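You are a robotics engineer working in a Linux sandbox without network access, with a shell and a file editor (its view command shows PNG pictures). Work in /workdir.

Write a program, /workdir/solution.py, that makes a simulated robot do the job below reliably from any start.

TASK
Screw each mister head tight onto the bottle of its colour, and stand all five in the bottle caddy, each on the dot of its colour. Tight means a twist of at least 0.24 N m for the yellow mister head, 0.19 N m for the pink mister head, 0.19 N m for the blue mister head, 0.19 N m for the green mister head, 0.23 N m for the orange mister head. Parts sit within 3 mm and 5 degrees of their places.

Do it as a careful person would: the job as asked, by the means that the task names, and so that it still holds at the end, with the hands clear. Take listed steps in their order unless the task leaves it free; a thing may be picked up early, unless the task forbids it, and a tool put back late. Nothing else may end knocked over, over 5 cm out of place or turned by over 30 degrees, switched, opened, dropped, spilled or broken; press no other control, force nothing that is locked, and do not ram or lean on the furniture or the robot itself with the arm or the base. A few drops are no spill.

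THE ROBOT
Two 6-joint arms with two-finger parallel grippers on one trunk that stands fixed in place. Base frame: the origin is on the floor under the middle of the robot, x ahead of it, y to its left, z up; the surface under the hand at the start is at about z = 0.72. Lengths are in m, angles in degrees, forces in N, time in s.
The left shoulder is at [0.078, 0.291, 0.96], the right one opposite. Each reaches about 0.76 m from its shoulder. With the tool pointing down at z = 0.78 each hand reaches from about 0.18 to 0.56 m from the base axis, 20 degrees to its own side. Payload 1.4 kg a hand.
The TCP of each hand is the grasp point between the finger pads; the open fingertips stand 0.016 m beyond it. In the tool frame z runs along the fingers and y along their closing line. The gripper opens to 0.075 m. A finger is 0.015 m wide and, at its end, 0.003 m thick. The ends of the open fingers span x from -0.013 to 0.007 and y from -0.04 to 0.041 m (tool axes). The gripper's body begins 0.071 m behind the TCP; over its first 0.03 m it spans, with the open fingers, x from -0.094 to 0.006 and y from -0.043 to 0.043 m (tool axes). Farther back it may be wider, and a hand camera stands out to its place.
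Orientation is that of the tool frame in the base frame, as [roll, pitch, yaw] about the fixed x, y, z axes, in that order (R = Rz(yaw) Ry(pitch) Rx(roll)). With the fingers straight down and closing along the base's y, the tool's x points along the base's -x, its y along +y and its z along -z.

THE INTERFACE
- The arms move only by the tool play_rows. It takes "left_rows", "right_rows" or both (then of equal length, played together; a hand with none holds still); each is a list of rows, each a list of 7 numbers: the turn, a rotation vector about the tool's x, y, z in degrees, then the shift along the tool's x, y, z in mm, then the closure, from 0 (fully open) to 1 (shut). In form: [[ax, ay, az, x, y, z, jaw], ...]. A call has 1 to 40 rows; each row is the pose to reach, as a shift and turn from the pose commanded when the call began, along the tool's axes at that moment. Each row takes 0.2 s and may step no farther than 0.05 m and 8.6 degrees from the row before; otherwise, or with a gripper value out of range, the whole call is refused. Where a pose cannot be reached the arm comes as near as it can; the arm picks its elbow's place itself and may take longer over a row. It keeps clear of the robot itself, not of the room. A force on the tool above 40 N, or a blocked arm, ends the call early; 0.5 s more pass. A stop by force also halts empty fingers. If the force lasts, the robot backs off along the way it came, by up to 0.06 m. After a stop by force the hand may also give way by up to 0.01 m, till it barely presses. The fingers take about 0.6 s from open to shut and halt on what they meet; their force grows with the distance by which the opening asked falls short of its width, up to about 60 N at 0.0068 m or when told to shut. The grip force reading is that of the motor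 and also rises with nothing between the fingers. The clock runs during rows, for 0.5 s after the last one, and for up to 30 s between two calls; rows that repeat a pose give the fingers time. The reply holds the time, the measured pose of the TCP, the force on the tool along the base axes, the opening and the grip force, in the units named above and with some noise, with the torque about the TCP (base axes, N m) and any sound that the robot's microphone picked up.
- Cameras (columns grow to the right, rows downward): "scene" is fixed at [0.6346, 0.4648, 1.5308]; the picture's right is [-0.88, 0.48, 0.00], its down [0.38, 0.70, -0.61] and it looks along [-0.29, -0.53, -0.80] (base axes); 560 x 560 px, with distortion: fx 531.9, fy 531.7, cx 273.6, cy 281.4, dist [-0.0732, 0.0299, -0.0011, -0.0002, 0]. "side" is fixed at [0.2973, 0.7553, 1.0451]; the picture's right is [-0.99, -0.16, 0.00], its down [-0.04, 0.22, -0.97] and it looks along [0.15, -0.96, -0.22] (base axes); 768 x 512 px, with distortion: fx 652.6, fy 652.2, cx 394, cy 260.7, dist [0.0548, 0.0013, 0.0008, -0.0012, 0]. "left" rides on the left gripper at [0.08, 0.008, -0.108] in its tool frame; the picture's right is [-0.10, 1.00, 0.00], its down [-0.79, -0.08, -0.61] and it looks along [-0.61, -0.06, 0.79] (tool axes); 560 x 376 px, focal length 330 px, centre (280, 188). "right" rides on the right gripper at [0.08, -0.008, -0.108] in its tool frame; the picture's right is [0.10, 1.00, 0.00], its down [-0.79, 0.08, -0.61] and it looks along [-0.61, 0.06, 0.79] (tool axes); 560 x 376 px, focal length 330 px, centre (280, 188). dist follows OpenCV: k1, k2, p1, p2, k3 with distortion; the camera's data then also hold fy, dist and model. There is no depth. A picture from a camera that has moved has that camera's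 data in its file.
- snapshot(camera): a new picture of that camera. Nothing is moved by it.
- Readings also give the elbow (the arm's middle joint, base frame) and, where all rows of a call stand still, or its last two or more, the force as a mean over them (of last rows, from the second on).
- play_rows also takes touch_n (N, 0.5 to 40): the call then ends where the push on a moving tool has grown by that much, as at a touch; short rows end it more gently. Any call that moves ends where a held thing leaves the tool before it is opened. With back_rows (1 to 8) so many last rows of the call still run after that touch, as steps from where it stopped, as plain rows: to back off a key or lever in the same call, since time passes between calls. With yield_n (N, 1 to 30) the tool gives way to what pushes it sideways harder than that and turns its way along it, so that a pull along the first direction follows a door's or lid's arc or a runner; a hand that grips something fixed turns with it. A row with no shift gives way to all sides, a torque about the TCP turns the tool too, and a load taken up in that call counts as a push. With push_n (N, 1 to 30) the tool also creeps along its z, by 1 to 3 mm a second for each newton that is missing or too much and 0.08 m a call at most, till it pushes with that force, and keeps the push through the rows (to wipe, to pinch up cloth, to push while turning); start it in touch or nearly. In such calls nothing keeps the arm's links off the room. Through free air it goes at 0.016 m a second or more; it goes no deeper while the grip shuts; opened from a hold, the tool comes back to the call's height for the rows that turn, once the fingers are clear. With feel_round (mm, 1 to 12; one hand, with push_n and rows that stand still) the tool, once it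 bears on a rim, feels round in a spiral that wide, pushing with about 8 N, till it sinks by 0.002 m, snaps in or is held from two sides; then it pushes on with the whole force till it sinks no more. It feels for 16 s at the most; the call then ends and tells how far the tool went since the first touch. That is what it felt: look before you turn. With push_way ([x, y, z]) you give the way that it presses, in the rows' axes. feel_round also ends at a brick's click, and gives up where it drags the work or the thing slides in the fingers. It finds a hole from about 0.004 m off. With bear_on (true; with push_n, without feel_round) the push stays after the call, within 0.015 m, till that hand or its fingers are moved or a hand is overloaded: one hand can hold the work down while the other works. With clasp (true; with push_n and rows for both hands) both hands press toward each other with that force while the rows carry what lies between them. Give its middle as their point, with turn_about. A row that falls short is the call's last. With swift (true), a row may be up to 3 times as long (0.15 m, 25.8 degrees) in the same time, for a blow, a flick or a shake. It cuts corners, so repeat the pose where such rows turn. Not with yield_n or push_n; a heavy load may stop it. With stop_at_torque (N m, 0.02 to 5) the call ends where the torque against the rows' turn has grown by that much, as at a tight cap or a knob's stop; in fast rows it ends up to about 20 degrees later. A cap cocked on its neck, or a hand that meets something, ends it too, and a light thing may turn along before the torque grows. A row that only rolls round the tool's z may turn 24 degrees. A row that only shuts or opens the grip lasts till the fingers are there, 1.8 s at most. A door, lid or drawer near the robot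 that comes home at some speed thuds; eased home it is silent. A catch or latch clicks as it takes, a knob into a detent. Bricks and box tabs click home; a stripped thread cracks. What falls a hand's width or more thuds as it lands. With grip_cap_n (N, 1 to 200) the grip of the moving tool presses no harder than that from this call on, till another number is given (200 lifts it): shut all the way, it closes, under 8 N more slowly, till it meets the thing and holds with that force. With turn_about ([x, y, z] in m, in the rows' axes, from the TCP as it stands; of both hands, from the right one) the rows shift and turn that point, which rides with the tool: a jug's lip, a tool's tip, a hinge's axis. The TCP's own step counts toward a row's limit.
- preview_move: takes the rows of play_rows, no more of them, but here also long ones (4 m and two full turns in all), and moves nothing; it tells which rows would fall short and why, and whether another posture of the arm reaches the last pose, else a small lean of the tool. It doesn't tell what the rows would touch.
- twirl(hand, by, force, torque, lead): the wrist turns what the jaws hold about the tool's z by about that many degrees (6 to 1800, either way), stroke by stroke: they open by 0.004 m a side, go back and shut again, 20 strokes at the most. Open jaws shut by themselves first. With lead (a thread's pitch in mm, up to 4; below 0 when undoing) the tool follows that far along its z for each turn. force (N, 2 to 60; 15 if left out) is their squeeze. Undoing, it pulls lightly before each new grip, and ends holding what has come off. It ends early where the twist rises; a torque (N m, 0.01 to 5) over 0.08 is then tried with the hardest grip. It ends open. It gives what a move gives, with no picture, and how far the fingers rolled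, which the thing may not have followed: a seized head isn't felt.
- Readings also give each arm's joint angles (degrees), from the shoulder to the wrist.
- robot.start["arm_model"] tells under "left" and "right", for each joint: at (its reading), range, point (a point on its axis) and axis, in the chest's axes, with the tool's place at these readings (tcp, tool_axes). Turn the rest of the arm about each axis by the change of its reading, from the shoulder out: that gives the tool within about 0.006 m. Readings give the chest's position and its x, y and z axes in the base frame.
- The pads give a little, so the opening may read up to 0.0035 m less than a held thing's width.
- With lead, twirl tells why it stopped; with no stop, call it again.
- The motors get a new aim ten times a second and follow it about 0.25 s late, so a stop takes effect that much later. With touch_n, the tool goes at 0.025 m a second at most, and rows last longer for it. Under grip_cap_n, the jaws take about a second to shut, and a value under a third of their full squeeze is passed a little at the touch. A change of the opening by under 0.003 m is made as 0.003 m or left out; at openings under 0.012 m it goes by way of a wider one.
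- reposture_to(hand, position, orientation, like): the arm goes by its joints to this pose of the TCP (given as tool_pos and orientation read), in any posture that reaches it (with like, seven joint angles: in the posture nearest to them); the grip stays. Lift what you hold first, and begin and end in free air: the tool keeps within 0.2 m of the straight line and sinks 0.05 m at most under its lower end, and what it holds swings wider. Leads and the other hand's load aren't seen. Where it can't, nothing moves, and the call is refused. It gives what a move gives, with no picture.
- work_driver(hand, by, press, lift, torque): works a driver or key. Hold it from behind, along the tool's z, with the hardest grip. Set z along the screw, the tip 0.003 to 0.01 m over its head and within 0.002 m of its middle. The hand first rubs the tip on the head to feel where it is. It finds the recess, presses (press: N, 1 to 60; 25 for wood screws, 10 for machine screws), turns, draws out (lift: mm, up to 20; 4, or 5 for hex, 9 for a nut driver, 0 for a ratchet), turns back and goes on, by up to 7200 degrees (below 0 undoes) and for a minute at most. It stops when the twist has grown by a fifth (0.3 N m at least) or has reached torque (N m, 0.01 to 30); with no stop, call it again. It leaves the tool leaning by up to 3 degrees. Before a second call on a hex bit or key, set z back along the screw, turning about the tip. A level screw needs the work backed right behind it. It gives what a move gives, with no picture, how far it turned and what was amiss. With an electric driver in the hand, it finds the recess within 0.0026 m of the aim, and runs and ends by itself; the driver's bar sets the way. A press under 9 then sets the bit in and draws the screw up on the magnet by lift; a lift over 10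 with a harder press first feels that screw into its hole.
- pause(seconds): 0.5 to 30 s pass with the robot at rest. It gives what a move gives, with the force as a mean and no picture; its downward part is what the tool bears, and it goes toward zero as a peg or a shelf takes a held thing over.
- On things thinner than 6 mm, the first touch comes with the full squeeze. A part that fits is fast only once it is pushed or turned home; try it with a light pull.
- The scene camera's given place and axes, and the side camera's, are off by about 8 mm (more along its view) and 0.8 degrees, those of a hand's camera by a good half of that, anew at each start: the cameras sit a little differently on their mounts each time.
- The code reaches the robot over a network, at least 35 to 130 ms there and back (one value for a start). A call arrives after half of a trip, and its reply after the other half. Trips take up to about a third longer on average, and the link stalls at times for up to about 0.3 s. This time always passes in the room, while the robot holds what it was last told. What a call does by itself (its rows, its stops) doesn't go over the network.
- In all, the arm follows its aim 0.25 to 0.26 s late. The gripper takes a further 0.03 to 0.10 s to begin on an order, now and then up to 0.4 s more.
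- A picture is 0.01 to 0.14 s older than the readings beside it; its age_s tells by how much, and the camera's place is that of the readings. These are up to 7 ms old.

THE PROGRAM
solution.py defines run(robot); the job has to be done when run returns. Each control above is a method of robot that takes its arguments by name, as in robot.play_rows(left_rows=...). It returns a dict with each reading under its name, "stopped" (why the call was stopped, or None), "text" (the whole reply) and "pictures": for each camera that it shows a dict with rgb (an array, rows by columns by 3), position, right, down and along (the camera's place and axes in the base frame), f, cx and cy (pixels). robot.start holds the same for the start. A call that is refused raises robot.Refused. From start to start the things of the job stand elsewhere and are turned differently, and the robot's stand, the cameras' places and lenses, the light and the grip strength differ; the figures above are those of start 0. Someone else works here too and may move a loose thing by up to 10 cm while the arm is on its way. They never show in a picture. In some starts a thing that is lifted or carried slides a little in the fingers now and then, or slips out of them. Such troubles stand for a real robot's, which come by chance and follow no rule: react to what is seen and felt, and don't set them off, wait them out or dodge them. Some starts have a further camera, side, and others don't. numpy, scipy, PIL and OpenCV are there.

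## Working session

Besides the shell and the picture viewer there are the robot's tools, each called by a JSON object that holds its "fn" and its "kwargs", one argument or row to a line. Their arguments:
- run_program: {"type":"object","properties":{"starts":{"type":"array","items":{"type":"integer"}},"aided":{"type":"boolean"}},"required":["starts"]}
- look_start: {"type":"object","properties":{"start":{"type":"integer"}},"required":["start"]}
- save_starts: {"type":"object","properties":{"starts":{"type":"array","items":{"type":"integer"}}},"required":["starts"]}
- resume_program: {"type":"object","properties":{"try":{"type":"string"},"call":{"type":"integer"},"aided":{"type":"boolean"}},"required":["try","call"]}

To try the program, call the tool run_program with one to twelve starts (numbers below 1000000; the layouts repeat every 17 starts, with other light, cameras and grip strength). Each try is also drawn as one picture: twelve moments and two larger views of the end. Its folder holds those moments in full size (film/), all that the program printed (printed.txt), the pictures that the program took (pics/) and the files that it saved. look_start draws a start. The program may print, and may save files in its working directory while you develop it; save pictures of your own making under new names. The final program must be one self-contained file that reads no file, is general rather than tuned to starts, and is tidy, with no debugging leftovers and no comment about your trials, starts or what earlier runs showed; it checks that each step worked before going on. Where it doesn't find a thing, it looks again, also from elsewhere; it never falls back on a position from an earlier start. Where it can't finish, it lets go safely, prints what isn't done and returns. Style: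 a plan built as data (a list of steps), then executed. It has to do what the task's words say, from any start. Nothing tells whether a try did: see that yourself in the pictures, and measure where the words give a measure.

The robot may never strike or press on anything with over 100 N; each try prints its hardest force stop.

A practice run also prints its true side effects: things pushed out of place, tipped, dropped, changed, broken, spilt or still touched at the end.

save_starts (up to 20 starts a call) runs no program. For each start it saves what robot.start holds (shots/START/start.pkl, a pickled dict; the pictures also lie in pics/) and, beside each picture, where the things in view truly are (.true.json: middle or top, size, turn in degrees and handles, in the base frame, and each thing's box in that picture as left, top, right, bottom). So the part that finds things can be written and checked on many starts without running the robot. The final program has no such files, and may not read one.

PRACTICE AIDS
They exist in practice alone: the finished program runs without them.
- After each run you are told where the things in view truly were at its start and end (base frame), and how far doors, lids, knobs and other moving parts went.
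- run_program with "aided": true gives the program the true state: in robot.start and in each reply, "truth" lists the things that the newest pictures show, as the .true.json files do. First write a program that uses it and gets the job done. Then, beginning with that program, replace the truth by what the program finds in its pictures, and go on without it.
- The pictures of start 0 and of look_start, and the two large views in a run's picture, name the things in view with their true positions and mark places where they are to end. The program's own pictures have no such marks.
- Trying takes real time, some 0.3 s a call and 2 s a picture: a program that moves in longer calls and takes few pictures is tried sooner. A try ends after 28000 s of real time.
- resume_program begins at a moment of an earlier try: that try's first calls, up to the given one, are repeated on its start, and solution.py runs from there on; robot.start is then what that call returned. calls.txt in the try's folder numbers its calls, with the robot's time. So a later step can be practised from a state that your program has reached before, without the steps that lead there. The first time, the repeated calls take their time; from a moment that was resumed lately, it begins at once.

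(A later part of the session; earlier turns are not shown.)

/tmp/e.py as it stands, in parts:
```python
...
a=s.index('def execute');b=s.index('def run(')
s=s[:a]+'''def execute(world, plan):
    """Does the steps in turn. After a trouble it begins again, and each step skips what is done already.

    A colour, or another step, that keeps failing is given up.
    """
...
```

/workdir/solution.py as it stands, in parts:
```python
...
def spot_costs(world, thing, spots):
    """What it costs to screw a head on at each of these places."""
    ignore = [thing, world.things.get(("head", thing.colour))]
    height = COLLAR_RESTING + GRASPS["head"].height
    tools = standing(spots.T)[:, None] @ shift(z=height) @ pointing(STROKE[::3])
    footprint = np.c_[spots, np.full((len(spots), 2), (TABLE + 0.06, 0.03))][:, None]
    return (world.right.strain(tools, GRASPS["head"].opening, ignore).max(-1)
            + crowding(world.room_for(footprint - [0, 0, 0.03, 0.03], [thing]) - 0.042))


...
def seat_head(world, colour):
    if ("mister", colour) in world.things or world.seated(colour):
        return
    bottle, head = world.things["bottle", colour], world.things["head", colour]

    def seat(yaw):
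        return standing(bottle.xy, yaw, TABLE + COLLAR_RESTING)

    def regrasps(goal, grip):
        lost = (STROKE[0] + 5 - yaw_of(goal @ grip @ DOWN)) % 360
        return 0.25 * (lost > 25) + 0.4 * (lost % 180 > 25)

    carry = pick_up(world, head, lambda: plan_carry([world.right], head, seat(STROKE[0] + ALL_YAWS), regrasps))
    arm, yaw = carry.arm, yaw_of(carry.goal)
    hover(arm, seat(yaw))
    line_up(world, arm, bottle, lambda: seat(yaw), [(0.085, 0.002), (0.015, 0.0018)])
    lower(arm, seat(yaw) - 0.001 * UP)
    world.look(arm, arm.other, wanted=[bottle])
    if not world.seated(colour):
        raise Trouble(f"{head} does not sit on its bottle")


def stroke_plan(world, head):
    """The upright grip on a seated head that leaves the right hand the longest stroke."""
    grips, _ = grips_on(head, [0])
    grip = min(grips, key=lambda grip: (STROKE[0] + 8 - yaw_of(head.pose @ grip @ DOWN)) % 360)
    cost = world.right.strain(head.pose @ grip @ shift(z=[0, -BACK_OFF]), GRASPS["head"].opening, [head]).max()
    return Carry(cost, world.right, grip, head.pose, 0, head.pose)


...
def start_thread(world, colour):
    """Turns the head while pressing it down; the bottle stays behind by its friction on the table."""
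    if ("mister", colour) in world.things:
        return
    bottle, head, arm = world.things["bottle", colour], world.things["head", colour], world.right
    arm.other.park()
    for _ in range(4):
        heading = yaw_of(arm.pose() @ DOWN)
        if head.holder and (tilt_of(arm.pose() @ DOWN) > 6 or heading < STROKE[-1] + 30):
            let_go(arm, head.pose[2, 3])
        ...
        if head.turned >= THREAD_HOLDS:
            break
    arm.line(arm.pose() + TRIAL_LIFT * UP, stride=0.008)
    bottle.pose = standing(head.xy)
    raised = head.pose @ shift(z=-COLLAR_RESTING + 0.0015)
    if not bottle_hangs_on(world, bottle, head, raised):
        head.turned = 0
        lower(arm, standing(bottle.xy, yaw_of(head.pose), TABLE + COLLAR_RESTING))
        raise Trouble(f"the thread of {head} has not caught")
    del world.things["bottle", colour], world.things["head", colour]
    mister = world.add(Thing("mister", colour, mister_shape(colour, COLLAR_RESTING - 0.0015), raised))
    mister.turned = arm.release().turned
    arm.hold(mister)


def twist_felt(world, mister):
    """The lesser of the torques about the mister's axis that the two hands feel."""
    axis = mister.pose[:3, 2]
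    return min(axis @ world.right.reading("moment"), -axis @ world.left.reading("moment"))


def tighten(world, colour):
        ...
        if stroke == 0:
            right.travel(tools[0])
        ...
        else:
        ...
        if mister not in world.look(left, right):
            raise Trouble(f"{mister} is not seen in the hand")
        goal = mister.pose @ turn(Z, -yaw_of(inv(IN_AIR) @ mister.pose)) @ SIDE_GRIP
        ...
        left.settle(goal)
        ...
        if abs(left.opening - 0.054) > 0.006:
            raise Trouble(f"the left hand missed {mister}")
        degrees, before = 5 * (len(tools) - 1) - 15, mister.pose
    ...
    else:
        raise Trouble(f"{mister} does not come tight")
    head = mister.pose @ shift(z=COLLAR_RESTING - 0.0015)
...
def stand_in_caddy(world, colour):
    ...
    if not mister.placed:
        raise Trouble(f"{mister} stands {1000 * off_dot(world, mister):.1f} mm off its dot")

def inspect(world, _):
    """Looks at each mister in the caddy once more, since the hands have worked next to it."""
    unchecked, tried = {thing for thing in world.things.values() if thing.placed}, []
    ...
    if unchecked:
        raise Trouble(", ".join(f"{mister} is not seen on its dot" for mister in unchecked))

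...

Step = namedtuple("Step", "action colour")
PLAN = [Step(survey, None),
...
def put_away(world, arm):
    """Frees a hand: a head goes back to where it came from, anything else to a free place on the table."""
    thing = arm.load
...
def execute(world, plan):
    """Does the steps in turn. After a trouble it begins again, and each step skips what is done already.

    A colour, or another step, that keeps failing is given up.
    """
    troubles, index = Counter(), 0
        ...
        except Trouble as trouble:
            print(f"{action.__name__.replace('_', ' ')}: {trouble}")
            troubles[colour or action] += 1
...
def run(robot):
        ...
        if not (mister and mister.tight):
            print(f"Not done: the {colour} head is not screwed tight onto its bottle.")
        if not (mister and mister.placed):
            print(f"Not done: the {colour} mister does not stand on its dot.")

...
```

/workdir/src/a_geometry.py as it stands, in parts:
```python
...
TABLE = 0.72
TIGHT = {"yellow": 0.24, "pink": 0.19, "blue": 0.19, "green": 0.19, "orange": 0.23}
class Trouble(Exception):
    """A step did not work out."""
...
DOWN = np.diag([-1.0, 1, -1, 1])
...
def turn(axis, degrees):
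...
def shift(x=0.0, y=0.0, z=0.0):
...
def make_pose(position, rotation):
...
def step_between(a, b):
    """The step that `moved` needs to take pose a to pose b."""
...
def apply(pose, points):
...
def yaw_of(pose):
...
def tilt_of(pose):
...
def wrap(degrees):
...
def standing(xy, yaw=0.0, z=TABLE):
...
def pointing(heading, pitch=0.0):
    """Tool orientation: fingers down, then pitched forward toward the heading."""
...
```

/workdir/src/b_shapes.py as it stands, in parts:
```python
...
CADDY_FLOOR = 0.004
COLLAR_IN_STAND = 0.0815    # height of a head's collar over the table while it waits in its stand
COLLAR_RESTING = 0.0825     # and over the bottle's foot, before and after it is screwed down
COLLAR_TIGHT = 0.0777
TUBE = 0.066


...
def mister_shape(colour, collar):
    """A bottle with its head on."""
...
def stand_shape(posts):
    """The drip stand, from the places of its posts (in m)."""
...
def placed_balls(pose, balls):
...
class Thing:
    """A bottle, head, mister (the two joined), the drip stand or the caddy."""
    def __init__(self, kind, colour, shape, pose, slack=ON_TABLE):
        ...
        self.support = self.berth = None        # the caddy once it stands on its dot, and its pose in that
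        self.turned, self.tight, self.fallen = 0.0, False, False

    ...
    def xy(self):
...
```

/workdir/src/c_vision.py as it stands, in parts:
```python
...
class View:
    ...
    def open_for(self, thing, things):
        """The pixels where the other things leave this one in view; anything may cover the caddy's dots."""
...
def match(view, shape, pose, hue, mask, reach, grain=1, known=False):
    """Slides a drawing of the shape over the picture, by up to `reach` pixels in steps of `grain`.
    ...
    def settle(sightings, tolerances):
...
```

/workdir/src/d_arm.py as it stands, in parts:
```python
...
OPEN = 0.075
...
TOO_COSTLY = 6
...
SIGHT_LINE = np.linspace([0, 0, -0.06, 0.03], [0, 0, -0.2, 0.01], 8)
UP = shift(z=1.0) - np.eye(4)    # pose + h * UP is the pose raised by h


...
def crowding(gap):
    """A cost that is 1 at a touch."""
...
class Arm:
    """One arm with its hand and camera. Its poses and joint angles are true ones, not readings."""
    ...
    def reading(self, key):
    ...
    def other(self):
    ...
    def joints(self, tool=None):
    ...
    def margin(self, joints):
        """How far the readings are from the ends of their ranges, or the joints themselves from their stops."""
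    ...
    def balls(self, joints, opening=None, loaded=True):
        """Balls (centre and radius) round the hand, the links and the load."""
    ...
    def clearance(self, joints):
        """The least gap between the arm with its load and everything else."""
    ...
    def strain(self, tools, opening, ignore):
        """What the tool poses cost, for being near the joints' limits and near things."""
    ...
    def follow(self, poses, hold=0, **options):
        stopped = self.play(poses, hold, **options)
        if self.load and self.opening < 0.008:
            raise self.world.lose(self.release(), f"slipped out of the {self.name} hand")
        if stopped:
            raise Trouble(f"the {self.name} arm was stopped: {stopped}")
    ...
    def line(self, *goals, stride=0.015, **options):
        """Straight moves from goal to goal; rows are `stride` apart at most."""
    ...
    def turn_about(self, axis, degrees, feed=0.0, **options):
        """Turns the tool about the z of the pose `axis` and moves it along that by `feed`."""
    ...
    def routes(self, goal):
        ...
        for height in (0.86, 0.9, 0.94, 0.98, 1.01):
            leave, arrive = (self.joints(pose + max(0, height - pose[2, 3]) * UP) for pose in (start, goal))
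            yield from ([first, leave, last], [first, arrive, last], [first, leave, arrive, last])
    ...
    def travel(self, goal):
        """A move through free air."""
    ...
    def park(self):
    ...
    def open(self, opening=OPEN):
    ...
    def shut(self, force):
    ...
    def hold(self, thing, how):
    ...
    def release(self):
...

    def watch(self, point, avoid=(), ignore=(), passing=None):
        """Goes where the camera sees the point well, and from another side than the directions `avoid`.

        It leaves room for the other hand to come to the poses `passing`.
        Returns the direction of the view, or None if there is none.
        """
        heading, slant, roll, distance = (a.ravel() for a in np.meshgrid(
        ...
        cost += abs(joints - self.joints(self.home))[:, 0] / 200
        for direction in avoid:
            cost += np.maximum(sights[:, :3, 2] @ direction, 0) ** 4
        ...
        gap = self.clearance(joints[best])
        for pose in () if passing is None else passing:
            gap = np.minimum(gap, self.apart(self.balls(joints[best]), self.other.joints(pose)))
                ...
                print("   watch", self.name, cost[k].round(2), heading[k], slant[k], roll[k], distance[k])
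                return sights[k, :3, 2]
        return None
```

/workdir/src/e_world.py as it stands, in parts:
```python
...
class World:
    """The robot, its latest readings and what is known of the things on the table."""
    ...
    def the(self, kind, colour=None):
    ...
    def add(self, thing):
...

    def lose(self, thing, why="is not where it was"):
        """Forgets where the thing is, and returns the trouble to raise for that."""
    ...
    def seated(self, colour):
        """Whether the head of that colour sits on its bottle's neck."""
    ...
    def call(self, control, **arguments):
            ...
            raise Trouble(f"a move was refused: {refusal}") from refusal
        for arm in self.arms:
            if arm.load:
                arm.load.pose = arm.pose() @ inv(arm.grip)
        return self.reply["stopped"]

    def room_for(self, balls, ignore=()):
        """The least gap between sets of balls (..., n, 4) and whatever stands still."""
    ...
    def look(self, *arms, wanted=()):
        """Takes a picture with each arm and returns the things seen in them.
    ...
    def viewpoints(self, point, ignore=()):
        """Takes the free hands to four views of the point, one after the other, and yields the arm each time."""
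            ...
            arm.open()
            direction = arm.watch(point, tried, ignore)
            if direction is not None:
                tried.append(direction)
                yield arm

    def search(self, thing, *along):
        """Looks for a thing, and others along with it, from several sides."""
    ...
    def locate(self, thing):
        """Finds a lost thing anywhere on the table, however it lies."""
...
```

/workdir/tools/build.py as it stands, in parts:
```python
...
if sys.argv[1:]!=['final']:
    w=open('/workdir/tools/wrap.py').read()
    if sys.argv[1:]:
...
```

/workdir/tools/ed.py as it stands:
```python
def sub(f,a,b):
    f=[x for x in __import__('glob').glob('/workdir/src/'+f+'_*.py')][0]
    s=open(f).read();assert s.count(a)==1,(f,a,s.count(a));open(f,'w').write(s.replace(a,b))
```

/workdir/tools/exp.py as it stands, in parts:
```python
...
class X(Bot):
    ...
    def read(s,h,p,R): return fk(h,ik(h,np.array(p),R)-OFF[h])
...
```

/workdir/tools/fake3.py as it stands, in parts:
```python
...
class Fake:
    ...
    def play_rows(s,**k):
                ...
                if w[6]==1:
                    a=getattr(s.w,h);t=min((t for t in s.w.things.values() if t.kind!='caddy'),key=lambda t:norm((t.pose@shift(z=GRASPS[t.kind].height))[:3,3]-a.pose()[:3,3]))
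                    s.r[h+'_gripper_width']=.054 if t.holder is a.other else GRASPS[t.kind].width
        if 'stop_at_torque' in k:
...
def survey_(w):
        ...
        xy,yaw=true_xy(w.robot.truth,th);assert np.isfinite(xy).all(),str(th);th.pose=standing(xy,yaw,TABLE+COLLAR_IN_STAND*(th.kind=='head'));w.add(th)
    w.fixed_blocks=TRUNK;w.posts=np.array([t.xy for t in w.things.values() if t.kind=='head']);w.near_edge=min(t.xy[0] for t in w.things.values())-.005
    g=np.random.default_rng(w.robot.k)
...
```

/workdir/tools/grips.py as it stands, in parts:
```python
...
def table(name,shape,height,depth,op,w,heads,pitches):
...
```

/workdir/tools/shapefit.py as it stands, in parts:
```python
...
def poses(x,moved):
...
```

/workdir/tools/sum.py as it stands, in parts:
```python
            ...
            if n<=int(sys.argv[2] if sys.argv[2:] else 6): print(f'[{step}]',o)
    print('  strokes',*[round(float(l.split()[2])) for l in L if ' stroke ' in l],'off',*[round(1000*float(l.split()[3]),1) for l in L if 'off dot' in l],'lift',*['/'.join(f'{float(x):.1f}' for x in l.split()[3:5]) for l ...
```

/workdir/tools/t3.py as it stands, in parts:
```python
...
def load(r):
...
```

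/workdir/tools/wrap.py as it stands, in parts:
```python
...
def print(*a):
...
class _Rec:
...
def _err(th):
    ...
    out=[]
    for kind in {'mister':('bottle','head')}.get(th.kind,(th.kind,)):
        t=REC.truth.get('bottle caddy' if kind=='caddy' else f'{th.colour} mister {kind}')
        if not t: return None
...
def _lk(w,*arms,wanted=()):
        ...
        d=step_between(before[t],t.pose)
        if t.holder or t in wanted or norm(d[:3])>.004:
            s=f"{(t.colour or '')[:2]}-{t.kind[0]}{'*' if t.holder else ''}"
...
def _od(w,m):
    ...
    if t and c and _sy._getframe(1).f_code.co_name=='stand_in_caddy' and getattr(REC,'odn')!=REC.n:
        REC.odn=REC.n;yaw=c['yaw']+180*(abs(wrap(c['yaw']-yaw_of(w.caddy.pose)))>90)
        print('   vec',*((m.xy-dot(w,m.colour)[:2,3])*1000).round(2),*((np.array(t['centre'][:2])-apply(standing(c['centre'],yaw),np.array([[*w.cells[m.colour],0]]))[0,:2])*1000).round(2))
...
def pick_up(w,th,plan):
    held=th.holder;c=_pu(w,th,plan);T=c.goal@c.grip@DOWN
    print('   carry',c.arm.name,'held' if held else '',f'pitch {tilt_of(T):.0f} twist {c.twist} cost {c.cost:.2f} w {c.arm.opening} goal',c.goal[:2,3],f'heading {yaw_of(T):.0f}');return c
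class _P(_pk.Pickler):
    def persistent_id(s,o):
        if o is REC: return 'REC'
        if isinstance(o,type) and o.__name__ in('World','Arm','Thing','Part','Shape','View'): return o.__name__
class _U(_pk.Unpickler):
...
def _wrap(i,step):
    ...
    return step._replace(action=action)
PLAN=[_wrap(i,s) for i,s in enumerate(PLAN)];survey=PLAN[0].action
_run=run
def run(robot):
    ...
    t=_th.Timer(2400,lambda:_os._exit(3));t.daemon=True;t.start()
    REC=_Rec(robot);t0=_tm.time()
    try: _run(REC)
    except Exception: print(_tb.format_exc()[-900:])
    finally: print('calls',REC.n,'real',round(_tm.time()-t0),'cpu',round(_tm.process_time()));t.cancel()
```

```bash
cd /workdir; cat > src/f_carry.py <<'EOF'
# ---------------------------------------------------------------- picking and placing

# The height on a thing's axis that the fingers aim at and how far short of it they stay, their opening before,
# the squeeze, the width they should find, and the headings and pitches of the tool that leave them room.
Grasp = namedtuple("Grasp", "height short opening force width headings pitches")
NECK = Grasp(0.08, 0, 0.06, 40, 0.031, range(0, 360, 20), range(-80, 121, 10))
BODY = Grasp(0.04, 0, OPEN, 40, 0.056, range(0, 360, 20), range(-70, -39, 10))
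SHROUD = Grasp(0.0405, 0, 0.042, 60, 0.018, (0, 180), range(-90, 121, 10))
COLLAR = Grasp(0.004, 0.008, 0.04, 60, 0.03, range(90, 271, 10), range(-115, -54, 10))
MISTER_TOP = SHROUD._replace(height=COLLAR_TIGHT + SHROUD.height)

# The first grasp is that for an upright thing; the others are for one that has fallen.
GRASPS = {"bottle": [NECK, BODY], "head": [SHROUD, COLLAR],
          "mister": [MISTER_TOP, COLLAR._replace(height=COLLAR_TIGHT + COLLAR.height), BODY]}
LIFT = {"bottle": 0.045, "head": 0.09, "mister": 0.045}
FROM_ABOVE = (0, 10, 20, 30, 40, 50, -15)
BACK_OFF = 0.055
GUARD = 18    # N of push that end a move toward a thing

Carry = namedtuple("Carry", "cost arm how grip source twist goal")


def grips_for(how, pitches):
    """Poses of the tool in the thing's frame, and a small cost for each."""
    heading, pitch = (a.ravel() for a in np.meshgrid(how.headings, pitches))
    return shift(z=how.height) @ pointing(heading, pitch) @ shift(z=-how.short), 0.005 * abs(pitch)


def visit_costs(arm, thing, poses, how, grips, twists=(0,)):
    """What it costs to lift the thing from each pose, or to set it down there: [pose, grip, twist]."""
    shares = np.array([0.3, 0.65, 1])
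    raised = shift(z=LIFT[thing.kind] * shares) @ poses[:, None, None] @ turn(Z, np.outer(twists, shares))
    carried = arm.strain(raised[:, None] @ grips[:, None, None], how.width, [thing]).max(-1)
    backed_off = (poses[:, None] @ grips)[:, :, None] @ shift(z=[0, -BACK_OFF / 2, -BACK_OFF])
    empty = arm.strain(backed_off, how.opening, [thing]).max(-1)
    nozzle = thing.shape.balls[thing.shape.balls[:, 0] > 0.022]
    swing = crowding(arm.world.room_for(placed_balls(raised, nozzle), [thing])).max(-1)
    return carried + empty[..., None] + np.minimum(swing[:, None], 3) + 0.002 * np.abs(twists)


def plan_carry(arms, thing, goals, dislike=None, sources=None, source_costs=0.0, pitches=FROM_ABOVE):
    """The best arm and grip to take the thing from one of the sources to one of the goals.

    Without sources it starts from where it is, and in the grip it is in if it is held.
    The shutting fingers may spin a head a little in its stand, and it may be twisted as it is lifted.
    dislike(goal, grip) adds to the cost.
    """
    held, in_stand = sources is None and thing.holder, thing.kind == "head" and not (thing.holder or thing.fallen)
    twists, spins = ((0, 25, -25, 50, -50), (0, 15, -15)) if in_stand else ((0,), (0,))
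    if sources is None:
        sources, source_costs = thing.pose @ turn(Z, spins), 0.02 * np.abs(spins)
    ways = [(held, held.how)] if held else [(arm, how) for arm in arms if arm.load in (None, thing)
                                            for how in GRASPS[thing.kind][:None if thing.fallen else 1]]
    carries = []
    for arm, how in ways:
        if held:
            grips, picks = arm.grip[None], np.zeros((1, 1, 1))
        else:
            grips, costs = grips_for(how, how.pitches if thing.fallen else pitches)
            picks = visit_costs(arm, thing, sources, how, grips, twists) + costs[:, None]
            picks += np.reshape(source_costs, (-1, 1, 1))
        best = np.argsort(picks.min((0, 2)))[:80 if thing.fallen else 16]
        picks, grips = picks[:, best], grips[best]
        places = visit_costs(arm, thing, goals, how, grips)[..., 0] + (dislike(goals[:, None], grips) if dislike else 0)
        totals = picks.min((0, 2)) + places.min(0)
        k = totals.argmin()
        source, twist = np.unravel_index(picks[:, k].argmin(), (len(picks), picks.shape[2]))
        carries.append(Carry(totals[k], arm, how, grips[k], sources[source], twists[twist],
                             goals[places[:, k].argmin()]))
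    return min(carries, key=lambda carry: carry.cost, default=Carry(math.inf, *[None] * 6))


def has_moved(thing, before):
    change = norm(thing.pose - before, axis=0)
    return change[3] > 0.012 or change[Z if thing.kind == "bottle" else X] > math.radians(15)


def grasp(world, thing, plan):
    """Looks at the thing from close by and shuts a hand on it; plan() gives the carry, which is returned."""
    just_found = False
    for _ in range(5):
        carry, before = plan(), thing.pose
        if carry.cost > TOO_COSTLY:
            raise Trouble(f"no way to carry {thing} was found")
        if thing.holder:
            return carry
        arm, how, spin = carry.arm, carry.how, inv(before) @ carry.source
        arm.other.park()
        arm.travel(carry.source @ carry.grip @ shift(z=-BACK_OFF))
        arm.open(how.opening)
        seen, just_found = thing in world.look(arm, wanted=[thing]) or just_found, False
        if not seen:
            world.search(thing)
            just_found = True
        elif not has_moved(thing, before):
            goal = thing.pose @ spin @ carry.grip
            arm.line(goal @ shift(z=-0.04), goal, stride=0.01, touch_n=GUARD)
            arm.settle(goal)
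            arm.shut(how.force)
            if abs(arm.opening - how.width) < 0.004:
                thing.pose = thing.taken_from = thing.pose @ spin
                arm.hold(thing, how)
                return carry
            arm.open(max(how.opening, min(OPEN, arm.opening + 0.01)))
            arm.line(goal @ shift(z=-BACK_OFF))
    raise Trouble(f"{thing} could not be grasped")


def pick_up(world, thing, plan):
    """Grasps and lifts the thing, unless it is held already."""
    held = thing.holder
    carry = grasp(world, thing, plan)
    if not held:
        lifted = shift(z=LIFT[thing.kind]) @ thing.pose @ turn(Z, carry.twist)
        carry.arm.line(lifted @ carry.arm.grip, stride=0.012)
    return carry


def hover(arm, goal):
    arm.other.park()
    arm.travel(shift(z=LIFT[arm.load.kind]) @ goal @ arm.grip)


def lower(arm, goal):
    """Sets the load down on the goal, which is just below it."""
    arm.line(shift(z=0.003) @ goal @ arm.grip, stride=0.01)
    arm.settle(shift(z=0.003) @ goal @ arm.grip)
    arm.line(shift(z=-0.0005) @ goal @ arm.grip, stride=0.002)


def let_go(arm, height):
    """Opens the hand and backs away from a load that stands at this height."""
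    thing = arm.release()
    thing.pose, thing.fallen = standing(thing.xy, yaw_of(thing.pose), height), False
    arm.open(arm.how.opening)
    arm.line(arm.pose() @ shift(z=-BACK_OFF), stride=0.012)


def set_down(world, arm, goal):
    """Stands the load on the table and sees that it stays standing."""
    thing = arm.load
    hover(arm, goal)
    world.look(arm)
    lower(arm, goal)
    let_go(arm, TABLE)
    if thing not in world.look(arm, wanted=[thing]):
        world.search(thing)


def line_up(world, arm, support, goal, stages):
    """Lowers the load toward goal(), a pose on the support, correcting it by both cameras.

    Each stage gives a height over the goal and how far off the load may be there.
    """
    thing, before = arm.load, support.pose
    tried = [(arm.pose() @ arm.mount)[:3, 2]]

    def tool(height):
        return shift(z=height) @ goal() @ arm.grip

    def watch():
        passing = [tool(height) for height in np.linspace(0, stages[0][0], 3)] + [tool(0) @ shift(z=-BACK_OFF)]
        arm.other.watch(goal()[:3, 3] + [0, 0, 0.04], tried, [support], passing)

    watch()
    for height, tolerance in stages:
        if abs(arm.pose() - tool(height))[2, 3] > 0.008:
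            arm.line(tool(height + 0.004), stride=0.01)
        for _ in range(6):
            arm.settle(tool(height), 0.6 * tolerance)
            seen = world.look(arm, arm.other, wanted=[support])
            if has_moved(support, before):
                raise Trouble(f"{support} has been moved")
            error = step_between(thing.pose, shift(z=height) @ goal())
            if not seen >= {thing, support}:
                watch()
            elif norm(error[:2]) < tolerance and abs(error[2]) < 0.002 and norm(error[3:5]) < 2:
                break
        else:
            raise Trouble(f"{thing} could not be lined up with {support}") if support in seen else world.lose(support)


EOF
cat > src/g_job.py <<'EOF'
# ---------------------------------------------------------------- the job

THREAD_PITCH = 0.004
STROKE = np.arange(140, -51, -10)    # headings of the right hand while it turns a head on the table
THREAD_HOLDS = 170                   # turn after which a bottle can be lifted by its head
TRIAL_LIFT = 0.03
ALL_YAWS = np.arange(-180, 180, 15)

# Where a mister is tightened: tilted so that the left hand holds it from the side and the right has a long stroke.
IN_AIR = make_pose([0.388, -0.054, 0.975], Rotation.from_rotvec([31, -35, 0], degrees=True)) @ shift(z=-0.037)
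AIR_STROKE = np.arange(136, -65, -5)
SIDE_GRIP = shift(z=0.019) @ pointing(-94, 90)
SPARE_TORQUE = 0.25
ON_DOT = 0.0022


def spot_costs(world, thing, spots):
    """What it costs to screw a head on at each of these places."""
    ignore = [thing, world.things.get(("head", thing.colour))]
    tools = standing(spots.T)[:, None] @ shift(z=COLLAR_RESTING + SHROUD.height) @ pointing(STROKE[::3])
    footprint = np.c_[spots, np.full((len(spots), 2), (TABLE + 0.03, 0))][:, None]
    return (world.right.strain(tools, SHROUD.opening, ignore).max(-1)
            + crowding(world.room_for(footprint, [thing]) - 0.042))


def work_spot(world, thing):
    """A free place on the table, no nearer to its edge than the things stood, in all turns."""
    spots = np.array(list(itertools.product(world.near_edge + np.arange(0, 0.2, 0.01), np.arange(-0.1, 0.12, 0.01))))
    return standing(spots[(spot_costs(world, thing, spots) + 0.3 * abs(spots[:, 1])).argmin()], ALL_YAWS)


def ready_to_turn(world, thing):
    """Whether the right hand holds the thing from straight above."""
    return thing.holder is world.right and tilt_of(world.right.grip @ DOWN) < 8


def survey(world, _):
    if world.near_edge is None:
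        world.survey()


def find_parts(world, colour):
    for thing in sorted(world.lost, key=lambda thing: thing.kind != "caddy"):
        if thing.colour in (colour, None):
            world.locate(thing)


def bring_bottle(world, colour):
    """Stands the bottle, with its head if that is on already, where the right hand can turn the head."""
    thing = world.things.get(("mister", colour)) or world.the("bottle", colour)
    ready = world.seated(colour) if thing.kind == "bottle" else thing.tight or ready_to_turn(world, thing)
    if not thing.fallen and (ready or not thing.holder and spot_costs(world, thing, thing.xy[None])[0] < 0.5):
        return
    carry = pick_up(world, thing, lambda: plan_carry(world.arms, thing, work_spot(world, thing)))
    set_down(world, carry.arm, carry.goal)


def seat_head(world, colour):
    if ("mister", colour) in world.things or world.seated(colour):
        return
    bottle, head = world.the("bottle", colour), world.the("head", colour)

    def seat(yaw):
        return standing(bottle.xy, yaw, TABLE + COLLAR_RESTING)

    def regrasps(goal, grip):
        lost = (STROKE[0] + 5 - yaw_of(goal @ grip @ DOWN)) % 360
        return 0.25 * (lost > 25) + 0.4 * (lost % 180 > 25)

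    def plan():
        carry = plan_carry([world.right], head, seat(STROKE[0] + ALL_YAWS), regrasps)
        return carry if carry.cost < 2 else plan_carry(world.arms, head, seat(STROKE[0] + ALL_YAWS), regrasps)

    carry = pick_up(world, head, plan)
    arm, yaw = carry.arm, yaw_of(carry.goal)
    hover(arm, seat(yaw))
    line_up(world, arm, bottle, lambda: seat(yaw), [(0.085, 0.002), (0.015, 0.0018)])
    lower(arm, shift(z=-0.001) @ seat(yaw))
    world.look(arm, arm.other, wanted=[bottle])
    if not world.seated(colour):
        raise Trouble(f"{head} does not sit on its bottle")


def stroke_plan(world, head):
    """The upright grip on a seated head that leaves the right hand the longest stroke."""
    grips, _ = grips_for(SHROUD, [0])
    grip = min(grips, key=lambda grip: (STROKE[0] + 8 - yaw_of(head.pose @ grip @ DOWN)) % 360)
    cost = world.right.strain(head.pose @ grip @ shift(z=[0, -BACK_OFF]), SHROUD.opening, [head]).max()
    return Carry(cost, world.right, SHROUD, grip, head.pose, 0, head.pose)


def bottle_hangs_on(world, mister, bottle):
    """Whether the left camera sees the bottle's band under the lifted head rather than down on the table."""
    tried, tool, evidence = [], world.right.pose(), 0
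    while len(tried) < 4 and abs(evidence) < 0.3 and world.left.watch(
            mister.pose[:3, 3] + [0, 0, 0.03], tried, passing=[tool, shift(z=-TRIAL_LIFT) @ tool]):
        view = world.left.view()
        mask = view.open_for(mister, world.things.values())
        came, stayed = (match(view, bottle.shape, pose, bottle.colour, mask, 8)[0] or 0
                        for pose in (mister.pose, standing(mister.xy)))
        print("   lift check", came, stayed)
        evidence += came - stayed
    return evidence > 0


def start_thread(world, colour):
    """Turns the head while pressing it down; the bottle stays behind by its friction on the table."""
    if ("mister", colour) in world.things:
        return
    bottle, head, arm = world.the("bottle", colour), world.the("head", colour), world.right
    turned = 0
    for _ in range(4):
        if head.holder and not (ready_to_turn(world, head) and yaw_of(arm.pose() @ DOWN) > STROKE[-1] + 30):
            let_go(head.holder, head.pose[2, 3])
        arm.other.park()
        grasp(world, head, lambda: stroke_plan(world, head))
        degrees = min(yaw_of(arm.pose() @ DOWN) - STROKE[-1], THREAD_HOLDS + 30 - turned)
        if degrees > 5:
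            arm.follow(np.array([arm.pose()] * 3), push_n=10)
            arm.turn_about(standing(head.xy), -degrees, push_n=10)
            turned += degrees
        if turned >= THREAD_HOLDS:
            break
    mister = Thing("mister", colour, mister_shape(colour, COLLAR_STARTED), head.pose @ shift(z=-COLLAR_STARTED))
    world.exchange([bottle, arm.release()], [mister])
    arm.hold(mister, MISTER_TOP)
    arm.line(shift(z=TRIAL_LIFT) @ arm.pose(), stride=0.008)
    if not bottle_hangs_on(world, mister, bottle):
        bottle.pose, head.pose = standing(mister.xy), mister.pose @ shift(z=COLLAR_STARTED)
        world.exchange([arm.release()], [bottle, head])
        arm.hold(head, SHROUD)
        lower(arm, standing(bottle.xy, yaw_of(head.pose), TABLE + COLLAR_RESTING))
        raise Trouble(f"the thread of {head} has not caught")


def twist_felt(world, mister):
    """The lesser of the torques about the mister's axis that the two hands feel."""
    axis = mister.pose[:3, 2]
    return min(axis @ world.right.reading("moment"), -axis @ world.left.reading("moment"))


def tighten(world, colour):
    """The left hand holds the bottle in the air while the right turns the head, until both feel the twist."""
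    mister, left, right = world.the("mister", colour), world.left, world.right
    if mister.tight:
        return
    pick_up(world, mister, lambda: plan_carry([right], mister, mister.pose[None], pitches=[0]))
    left.park()
    left.open()
    for stroke in range(4):
        flip = yaw_of(right.grip @ DOWN)
        tools = IN_AIR @ turn(Z, AIR_STROKE - flip) @ right.grip
        tools = tools[right.margin(right.joints(tools)) > 3]
        if len(tools) < 10:
            raise Trouble(f"{mister} sits askew in the hand")
        if stroke == 0:
            right.travel(tools[0])
            left.travel(IN_AIR @ SIDE_GRIP @ shift(z=-0.07))
        else:
            back = yaw_of(inv(mister.pose) @ tools[0] @ inv(right.grip)) % 360
            right.turn_about(mister.pose, back)
            right.line(tools[0])
        if mister not in world.look(left, right):
            raise Trouble(f"{mister} is not seen in the hand")
        goal = mister.pose @ turn(Z, -yaw_of(inv(IN_AIR) @ mister.pose)) @ SIDE_GRIP
        left.line(goal, stride=0.012)
        left.settle(goal)
        left.shut(60)
        if abs(left.opening - 0.054) > 0.006:
            raise Trouble(f"the left hand missed {mister}")
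        degrees, before = 5 * (len(tools) - 1) - 15, mister.pose
        stopped = right.turn_about(mister.pose, -degrees, -THREAD_PITCH * degrees / 360, stop_at_torque=0.35)
        print("   stroke", -yaw_of(inv(before) @ mister.pose) % 360, twist_felt(world, mister))
        for _ in range(16 if stopped else 0):
            right.turn_about(mister.pose, -3, hold=2)
            print("   proof", mister.pose[:3, 2] @ right.reading("moment"), mister.pose[:3, 2] @ left.reading("moment"))
            mister.tight = twist_felt(world, mister) > TIGHT[colour] + SPARE_TORQUE
            if mister.tight or right.margin(right.joints()) < 1:
                break
        if mister.tight:
            mister.shape = mister_shape(colour, COLLAR_TIGHT)
            mister.pose = mister.pose @ shift(z=COLLAR_STARTED - COLLAR_TIGHT)
            right.hold(mister, MISTER_TOP)
        left.open()
        left.line(left.pose() @ shift(z=-0.07))
        if mister.tight:
            return left.park()
    raise Trouble(f"{mister} does not come tight")


def dot(world, colour, yaw=0.0):
    middle = apply(world.the("caddy").pose, np.array([[*world.cells[colour], 0]]))[0]
    return standing(middle, yaw, TABLE + CADDY_FLOOR)


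def off_dot(world, mister):
    return norm(mister.xy - dot(world, mister.colour)[:2, 3])


def stand_in_caddy(world, colour):
    mister, caddy = world.the("mister", colour), world.the("caddy")
    if mister.support:
        return
    others = np.array([dot(world, other)[:2, 3] for other in TIGHT if other != colour])

    def in_the_way(goal, _):
        return crowding(norm((goal @ shift(x=0.045))[..., None, :2, 3] - others, axis=-1).min(-1) - 0.04)

    def plan(**options):
        return plan_carry(world.arms, mister, dot(world, colour, ALL_YAWS), in_the_way, **options)

    if mister.holder and plan().cost > 0.6:
        arm, spots = mister.holder, work_spot(world, mister)
        regrasp = plan(sources=spots, source_costs=visit_costs(arm, mister, spots, arm.how, arm.grip[None]))
        if regrasp.cost < plan().cost:
            set_down(world, arm, regrasp.source)
    carry = pick_up(world, mister, plan)
    arm, yaw = carry.arm, yaw_of(carry.goal)
    hover(arm, carry.goal)
    line_up(world, arm, caddy, lambda: dot(world, colour, yaw), [(0.045, 0.002), (0.0012, 0.0014)])
    let_go(arm, TABLE + CADDY_FLOOR)
    if not world.look(arm, arm.other, wanted=[mister, caddy]) >= {mister, caddy}:
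        world.search(mister, caddy)
    print("   off dot", off_dot(world, mister))
    if off_dot(world, mister) > ON_DOT:
        raise Trouble(f"{mister} stands {1000 * off_dot(world, mister):.1f} mm off its dot")
    mister.support, mister.berth = caddy, inv(caddy.pose) @ mister.pose


def inspect(world, _):
    """Looks at each mister in the caddy once more, since the hands have worked next to it."""
    caddy, unchecked = world.the("caddy"), {thing for thing in world.things.values() if thing.support}
    for arm in world.viewpoints(caddy.pose[:3, 3] + [0, 0, 0.05], [caddy, *unchecked]):
        seen = world.look(arm, wanted=[caddy, *unchecked])
        unchecked -= {mister for mister in seen & unchecked
                      if caddy in seen and off_dot(world, mister) < ON_DOT + 0.0004}
        if not unchecked:
            return
    for mister in unchecked:
        mister.support = None
    raise Trouble(", ".join(f"{mister} is not seen on its dot" for mister in unchecked))


def clear_hands(world, _):
    for arm in world.arms:
        arm.park()


Step = namedtuple("Step", "action colour")
PLAN = [Step(survey, None),
        *(Step(action, colour) for colour in TIGHT
          for action in (find_parts, bring_bottle, seat_head, start_thread, tighten, stand_in_caddy)),
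        Step(inspect, None),
        Step(clear_hands, None)]
ATTEMPTS, ROUNDS = 5, 2


def get_clear(arm):
    """After a trouble: an empty hand opens and backs off, and a low load is lifted straight up."""
    if not arm.load:
        if arm.jaw == 1:
            arm.open(np.clip(arm.opening + 0.02, SHROUD.opening, OPEN))
        if arm.clearance(arm.joints()) < 0.008:
            arm.line(arm.pose() @ shift(z=-BACK_OFF), stride=0.01)
    elif arm.clearance(arm.joints()) < 0.004 and tilt_of(arm.load.pose) < 15:
        floor = TABLE + (COLLAR_RESTING if arm.load.kind == "head" else CADDY_FLOOR)
        arm.line(shift(z=max(0, floor + LIFT[arm.load.kind] - arm.load.pose[2, 3])) @ arm.pose(), stride=0.01)


def put_away(world, arm):
    """Frees a hand: a head goes back to where it came from, anything else to a free place on the table."""
    thing = arm.load
    with contextlib.suppress(Trouble):
        hover(arm, thing.taken_from if thing.kind == "head" else plan_carry([arm], thing, work_spot(world, thing)).goal)
    with contextlib.suppress(Trouble):
        lowest = placed_balls(thing.pose, thing.shape.balls) @ [0, 0, 1, -1]
        arm.line(shift(z=TABLE - lowest.min()) @ arm.pose(), stride=0.008, touch_n=6)
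    with contextlib.suppress(Trouble):
        if arm.load:
            let_go(arm, thing.pose[2, 3])


def execute(world, plan):
    """Does the steps in turn. After a trouble it begins again, and each step skips what is done already.

    A colour, or another step, that keeps failing is left out.
    """
    troubles, index = Counter(), 0
    while index < len(plan) and troubles[survey] < ATTEMPTS:
        action, colour = plan[index]
        index += 1
        try:
            if troubles[colour or action] < ATTEMPTS:
                action(world, colour)
        except Trouble as trouble:
            print(f"{action.__name__.replace('_', ' ')}: {trouble}")
            troubles[colour or action] += 1
            index = 0
            for arm in sorted(world.arms, key=lambda arm: bool(arm.load)):
                with contextlib.suppress(Trouble):
                    get_clear(arm)
                if arm.load and troubles[colour or action] == ATTEMPTS:
                    put_away(world, arm)


def undone(world):
    for colour in TIGHT:
        mister = world.things.get(("mister", colour))
        if not (mister and mister.tight):
            yield f"the {colour} head is not screwed tight onto its bottle"
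        if not (mister and mister.support):
            yield f"the {colour} mister does not stand on its dot"


def run(robot):
    world = World(robot)
    for _ in range(ROUNDS):
        if any(undone(world)):
            execute(world, PLAN)
    for task in undone(world):
        print(f"Not done: {task}.")
EOF
python - <<'EOF'
exec(open('/workdir/tools/ed.py').read())
sub('b','COLLAR_TIGHT = 0.0777\nTUBE = 0.066\n','COLLAR_STARTED = 0.081\nCOLLAR_TIGHT = 0.0777\n')
sub('b','''COLLAR_RESTING = 0.0825     # and over the bottle's foot, before and after it is screwed down''','''COLLAR_RESTING = 0.0825     # and over the bottle's foot, as it is screwed down''')
sub('b','self.turned, self.tight, self.fallen = 0.0, False, False','self.tight = self.fallen = False')
sub('d','UP = shift(z=1.0) - np.eye(4)    # pose + h * UP is the pose raised by h\n','')
sub('d','self.joints(pose + max(0, height - pose[2, 3]) * UP)','self.joints(shift(z=max(0, height - pose[2, 3])) @ pose)')
sub('d','''        if self.load and self.opening < 0.008:
            raise self.world.lose(self.release(), f"slipped out of the {self.name} hand")
''','')
sub('d','''    def watch(self, point, avoid=(), ignore=(), passing=None):
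        """Goes where the camera sees the point well, and from another side than the directions `avoid`.

        It leaves room for the other hand to come to the poses `passing`.
        Returns the direction of the view, or None if there is none.
        """''','''    def watch(self, point, tried, ignore=(), passing=()):
        """Goes where the camera sees the point well, if it can, and tells whether it did.

        The view is from another side than the directions in `tried` and is added to them.
        It leaves room for the other hand to come to the poses `passing`.
        """''')
sub('d','for direction in avoid:','for direction in tried:')
sub('d','for pose in () if passing is None else passing:','for pose in passing:')
sub('d','''                return sights[k, :3, 2]
        return None''','''                tried.append(sights[k, :3, 2])
                return True
        return False''')
sub('e','''            direction = arm.watch(point, tried, ignore)
            if direction is not None:
                tried.append(direction)
                yield arm''','''            if arm.watch(point, tried, ignore):
                yield arm''')
sub('e','''        for arm in self.arms:
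            if arm.load:
                arm.load.pose = arm.pose() @ inv(arm.grip)
        return self.reply["stopped"]''','''        for arm in filter(lambda arm: arm.load, self.arms):
            arm.load.pose = arm.pose() @ inv(arm.grip)
            if arm.opening < arm.how.width / 2:
                raise self.lose(arm.release(), f"slipped out of the {arm.name} hand")
        return self.reply["stopped"]''')
sub('e','''    def lose(self, thing,''','''    def exchange(self, old, new):
        self.things = {thing.key: thing for thing in [*self.things.values(), *new] if thing not in old}

    def lose(self, thing,''')
EOF
grep -n "UP\b\|TUBE\|turned" src/*.py | head; awk 'length>120{print FILENAME": "FNR}' src/*.py
```

```text
src/f_carry.py:79:    """Looks at the thing from close by and shuts a hand on it; plan() gives the carry, which is returned."""
src/g_job.py:111:    turned = 0
src/g_job.py:117:        degrees = min(yaw_of(arm.pose() @ DOWN) - STROKE[-1], THREAD_HOLDS + 30 - turned)
src/g_job.py:121:            turned += degrees
src/g_job.py:122:        if turned >= THREAD_HOLDS:
```

```bash
cd /workdir; python - <<'EOF'
exec(open('/workdir/tools/ed.py').read())
sub('g','tilt_of(world.right.grip @ DOWN) < 8','tilt_of(world.right.grip @ DOWN) < 6')
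def rep(f,a,b):
    s=open(f).read();assert a in s,(f,a);open(f,'w').write(s.replace(a,b))
W='tools/wrap.py'
rep(W,"    out=[]\n    for kind in","    out=[]\n    if th.kind=='stand': return None\n    for kind in")
rep(W,"yaw_of(w.caddy.pose)","yaw_of(w.the('caddy').pose)")
rep(W,"if t.holder or t in wanted or norm(d[:3])>.004:","if t.kind!='stand' and (t.holder or t in wanted or norm(d[:3])>.004):")
rep(W,"f'pitch {tilt_of(T):.0f} twist","f'h {c.how.height:.3f} pitch {tilt_of(T):.0f} twist")
rep(W,"('World','Arm','Thing','Part','Shape','View')","('World','Arm','Thing','Part','Shape','View','Grasp')")
rep(W,"PLAN=[_wrap(i,s)","_DROPS=None\nPLAN=[_wrap(i,s)")
rep(W,"    REC=_Rec(robot);t0=_tm.time()\n","""    REC=_Rec(robot);t0=_tm.time()
    if _DROPS:
        g=np.random.default_rng(int(abs(robot.start['left_tool_pos'][0])*1e6)+int(abs(robot.start['right_tool_pos'][1])*1e5))
        want={(k,c) for k,c in zip(_DROPS,g.permutation(list(TIGHT)))};pu=pick_up
        def _arm(a,t,how,hold=Arm.hold):
            hold(a,t,how)
            if t.key in want and (_sy._getframe(2).f_code.co_name=='pick_up' or t.kind=='mister'):
                want.remove(t.key);REC.drop=[a,{'bottle':g.uniform(1.2,3.5),'head':g.uniform(1.6,4.5),'mister':g.uniform(.6,1.4)}[t.kind]]
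        Arm.hold=_arm
""")
rep('tools/build.py',"    s+=w\n","    if os.environ.get('DROPS'): w=w.replace('_DROPS=None','_DROPS='+repr(os.environ['DROPS'].split(',')))\n    s+=w\n")
F='tools/fake3.py'
rep(F,"t.kind!='caddy'),key=lambda t:norm((t.pose@shift(z=GRASPS[t.kind].height))","t.colour),key=lambda t:norm((t.pose@shift(z=GRASPS[t.kind][0].height))")
rep(F,"GRASPS[t.kind].width","GRASPS[t.kind][0].width")
rep(F,"w.posts=np.array([t.xy for t in w.things.values() if t.kind=='head']);w.near_edge=min(t.xy[0] for t in w.things.values())-.005","posts=np.array([t.xy for t in w.things.values() if t.kind=='head']);w.near_edge=min(t.xy[0] for t in w.things.values())-.005;w.add(Thing('stand',None,stand_shape(posts-posts.mean(0)),standing(posts.mean(0))));w.lost=[]")
EOF
python tools/build.py; ls shots | head -30; (timeout 500 python tools/fake3.py 0 1 2 > out/f1.txt 2>&1 &  timeout 500 python tools/fake3.py 3 9 12 > out/f2.txt 2>&1; wait); cat out/f1.txt out/f2.txt
```

```text
0
1
10
11
12
13
14
15
16
2
3
4
5
6
7
8
9
0 calls 330 rows 2620 pics 112 cpu 15 
     bL0/0:0.0 hR0/0:0.2 mR*0/0:0.0 mL0/0:0.0 
     bL20/0:0.1 hR0/0:0.1 mR*0/0:0.0 mL10/0:0.1 
     bL0/0:0.0 hR20/-25:0.2 mR*0/0:0.0 mR*0/0:0.2 
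     bL0/0:0.0 hR0/0:0.1 mR*0/0:0.0 mL0/0:0.0 
     bL0/0:0.0 hR10/0:0.1 mR*0/0:0.0 mR*0/0:0.1
1 calls 331 rows 2725 pics 111 cpu 15 
     bL0/0:0.0 hR0/0:0.1 mR*0/0:0.0 mL0/0:0.0 
     bL20/0:0.1 hR0/0:0.1 mR*0/0:0.0 mL10/0:0.1 
     bL0/0:0.0 hR20/-25:0.3 mR*0/0:0.0 mR*0/0:0.3 
     bL0/0:0.0 hR0/0:0.1 mR*0/0:0.0 mL0/0:0.0 
     bL0/0:0.0 hR0/0:0.1 mR*0/0:0.0 mR*0/0:0.0
2 calls 339 rows 2689 pics 113 cpu 16 
     bL0/0:0.0 hR20/-25:0.4 mR*0/0:0.0 mL0/0:0.0 
     bL30/0:0.2 hR0/0:0.1 mR*0/0:0.0 mL10/0:0.1 
     bL0/0:0.0 hR30/-25:0.5 mR*0/0:0.0 mR*0/0:0.1 
     bL20/0:0.1 hR0/0:0.1 mR*0/0:0.0 mL0/0:0.0 
     bL0/0:0.0 hR20/-25:0.2 mR*0/0:0.0 mR*0/0:0.0
3 calls 329 rows 2705 pics 110 cpu 15 
     bL0/0:0.0 hR15/0:0.2 mR*0/0:0.0 mL0/0:0.0 
     bL20/0:0.1 hR0/0:0.1 mR*0/0:0.0 mL10/0:0.1 
     bL0/0:0.0 hR30/-25:0.3 mR*0/0:0.0 mR*0/0:0.1 
     bL0/0:0.0 hR0/0:0.1 mR*0/0:0.0 mR*0/0:0.1 
     bL0/0:0.0 [hover m1 c17] hR20/0:0.2 mR*0/0:0.0 mR*0/0:0.0
9 calls 312 rows 2605 pics 107 cpu 17 
     bL0/0:0.0 hR0/0:0.1 mR*0/0:0.0 mL0/0:0.0 
     bL20/0:0.1 hR0/0:0.1 mR*0/0:0.0 mL0/0:0.0 
     bL0/0:0.0 hR0/0:0.1 mR*0/0:0.0 mR*0/0:0.1 
     bL20/0:0.1 hR0/0:0.1 mR*0/0:0.0 mR*0/0:0.2 
     bL0/0:0.0 hR0/0:0.1 mR*0/0:0.0 mR*0/0:0.0
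12 calls 338 rows 2696 pics 113 cpu 16 
     bL0/0:0.0 hR20/-25:0.2 mR*0/0:0.0 mL0/0:0.0 
     bL20/0:0.1 hR0/0:0.1 mR*0/0:0.0 mL10/0:0.1 
     bL0/0:0.0 hR30/-25:0.3 mR*0/0:0.0 mR*0/0:0.2 
     bL0/0:0.0 hR0/0:0.1 mR*0/0:0.0 mL0/0:0.0 
     bL0/0:0.0 hR10/0:0.2 mR*0/0:0.0 mR*0/0:0.1
```

```bash
cd /workdir; cat > tools/feas.py <<'EOF'
import sys
_a=sys.argv[1:];sys.argv=sys.argv[:1]
exec(open('/workdir/tools/fake3.py').read())
P=builtins.print
kind=_a[0];N=int(_a[1])
g=np.random.default_rng(1)
# real lying poses for tilt/roll and height
ex={}
for f in sorted(glob.glob('/workdir/out/pose_*.pkl')):
    p=pickle.load(open(f,'rb'));t=tilt_of(p)
    k='bottle' if 85<t<89.5 else 'head' if 96<t<101 and p[2,3]<.74 else 'mister' if 101<t<106 else None
    if k: ex.setdefault(k,[]).append(p)
P(kind,[(round(tilt_of(p)),round(p[2,3],3),round(p[2,1],2)) for p in ex[kind]])
def lying_world(i):
    k=int(g.integers(17));f=Fake(k);f.k=k;w=World(f);f.w=w;w.survey()
    cols=list(TIGHT);n=int(g.integers(5));colour=cols[n]
    for c in cols[:n]:
        m=Thing('mister',c,mister_shape(c,COLLAR_TIGHT),dot(w,c,g.uniform(0,360)));w.exchange([w.the('bottle',c),w.the('head',c)],[m])
    for a in w.arms: a.park()
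    b,h=w.the('bottle',colour),w.the('head',colour)
    if kind!='bottle': b.pose=work_spot(w,b)[0]
    th={'bottle':b,'head':h,'mister':Thing('mister',colour,mister_shape(colour,COLLAR_TIGHT),b.pose)}[kind]
    if kind=='mister': w.exchange([b,h],[th])
    src=th.xy.copy();dst=work_spot(w,b)[0][:2,3] if kind!='mister' else src
    for _ in range(500):
        p=ex[kind][int(g.integers(len(ex[kind])))]
        xy=src+(dst-src)*g.uniform(0,.8)+g.normal(0,.06,2)
        pose=shift(*xy)@turn(Z,g.uniform(0,360))@shift(*-p[:2,3])@p
        balls=placed_balls(pose,th.shape.balls);up=balls+[0,0,.004,0];up[:,2]=np.maximum(up[:,2],TABLE+up[:,3]+.001)
        if w.room_for(up,[th])>0 and balls[:,0].min()>.205: break
    th.pose,th.fallen=pose,True
    return w,th,b
if __name__=='__main__':
  for i in range(N):
    w,th,b=lying_world(i);t0=time.time()
    c=plan_carry(w.arms,th,standing(b.xy,ALL_YAWS,TABLE+COLLAR_RESTING) if kind=='head' else work_spot(w,th))
    T=c.grip@DOWN;d=th.pose[:3,2]
    P(f'{th.xy.round(2)} dir {math.degrees(math.atan2(d[1],d[0])):4.0f} cost {c.cost:5.1f} {c.arm.name[0]} h{c.how.height:.3f} p{tilt_of(T)*np.sign(T[2,0]):.0f} t{time.time()-t0:.1f}',end=' |' if i%2==0 else '\n',flush=True)
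EOF
(timeout 550 python tools/feas.py bottle 40 > out/f1.txt 2>&1 &  timeout 550 python tools/feas.py head 40 > out/f2.txt 2>&1; wait); cat out/f1.txt out/f2.txt
```

```text
bottle [(87, np.float64(0.746), np.float64(0.09)), (87, np.float64(0.746), np.float64(0.06)), (86, np.float64(0.745), np.float64(0.02)), (86, np.float64(0.746), np.float64(-0.0)), (86, np.float64(0.745), np.float64(-0.01)), (86, np.float64(0.745), np.float64(0.23)), (86, np.float64(0.737), np.float64(-0.97)), (86, np.float64(0.746), np.float64(-0.04))]
[0.22 0.14] dir    4 cost  15.4 l h0.080 p70 t2.2 |[0.26 0.04] dir  116 cost  10.5 l h0.080 p-60 t2.6
[0.37 0.25] dir -119 cost   0.3 l h0.080 p50 t2.4 |[0.3  0.08] dir -170 cost  67.0 l h0.080 p-10 t2.4
[0.27 0.06] dir  -64 cost  17.2 r h0.080 p-30 t1.7 |Traceback (most recent call last):
  File "/workdir/tools/feas.py", line 35, in <module>
    w,th,b=lying_world(i);t0=time.time()
           ~~~~~~~~~~~^^^
  File "/workdir/tools/feas.py", line 19, in lying_world
    for a in w.arms: a.park()
                     ~~~~~~^^
  File "/workdir/src/d_arm.py", line 184, in park
    self.travel(self.home)
    ~~~~~~~~~~~^^^^^^^^^^^
  File "/workdir/src/d_arm.py", line 180, in travel
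    self.follow(self.pose(np.vstack(legs)), 1)
    ~~~~~~~~~~~^^^^^^^^^^^^^^^^^^^^^^^^^^^^^^^
  File "<string>", line 53, in follow
NameError: name 'LOG' is not defined
head [(99, np.float64(0.739), np.float64(0.99)), (99, np.float64(0.738), np.float64(-0.99))]
[ 0.51 -0.04] dir   81 cost   3.5 l h0.004 p-55 t0.9 |[ 0.31 -0.13] dir  113 cost   5.1 l h0.004 p-55 t0.9
[ 0.25 -0.09] dir -127 cost 174.4 l h0.004 p-55 t0.7 |Traceback (most recent call last):
  File "/workdir/tools/feas.py", line 35, in <module>
    w,th,b=lying_world(i);t0=time.time()
           ~~~~~~~~~~~^^^
  File "/workdir/tools/feas.py", line 19, in lying_world
    for a in w.arms: a.park()
                     ~~~~~~^^
  File "/workdir/src/d_arm.py", line 184, in park
    self.travel(self.home)
    ~~~~~~~~~~~^^^^^^^^^^^
  File "/workdir/src/d_arm.py", line 180, in travel
    self.follow(self.pose(np.vstack(legs)), 1)
    ~~~~~~~~~~~^^^^^^^^^^^^^^^^^^^^^^^^^^^^^^^
  File "<string>", line 53, in follow
NameError: name 'LOG' is not defined
```

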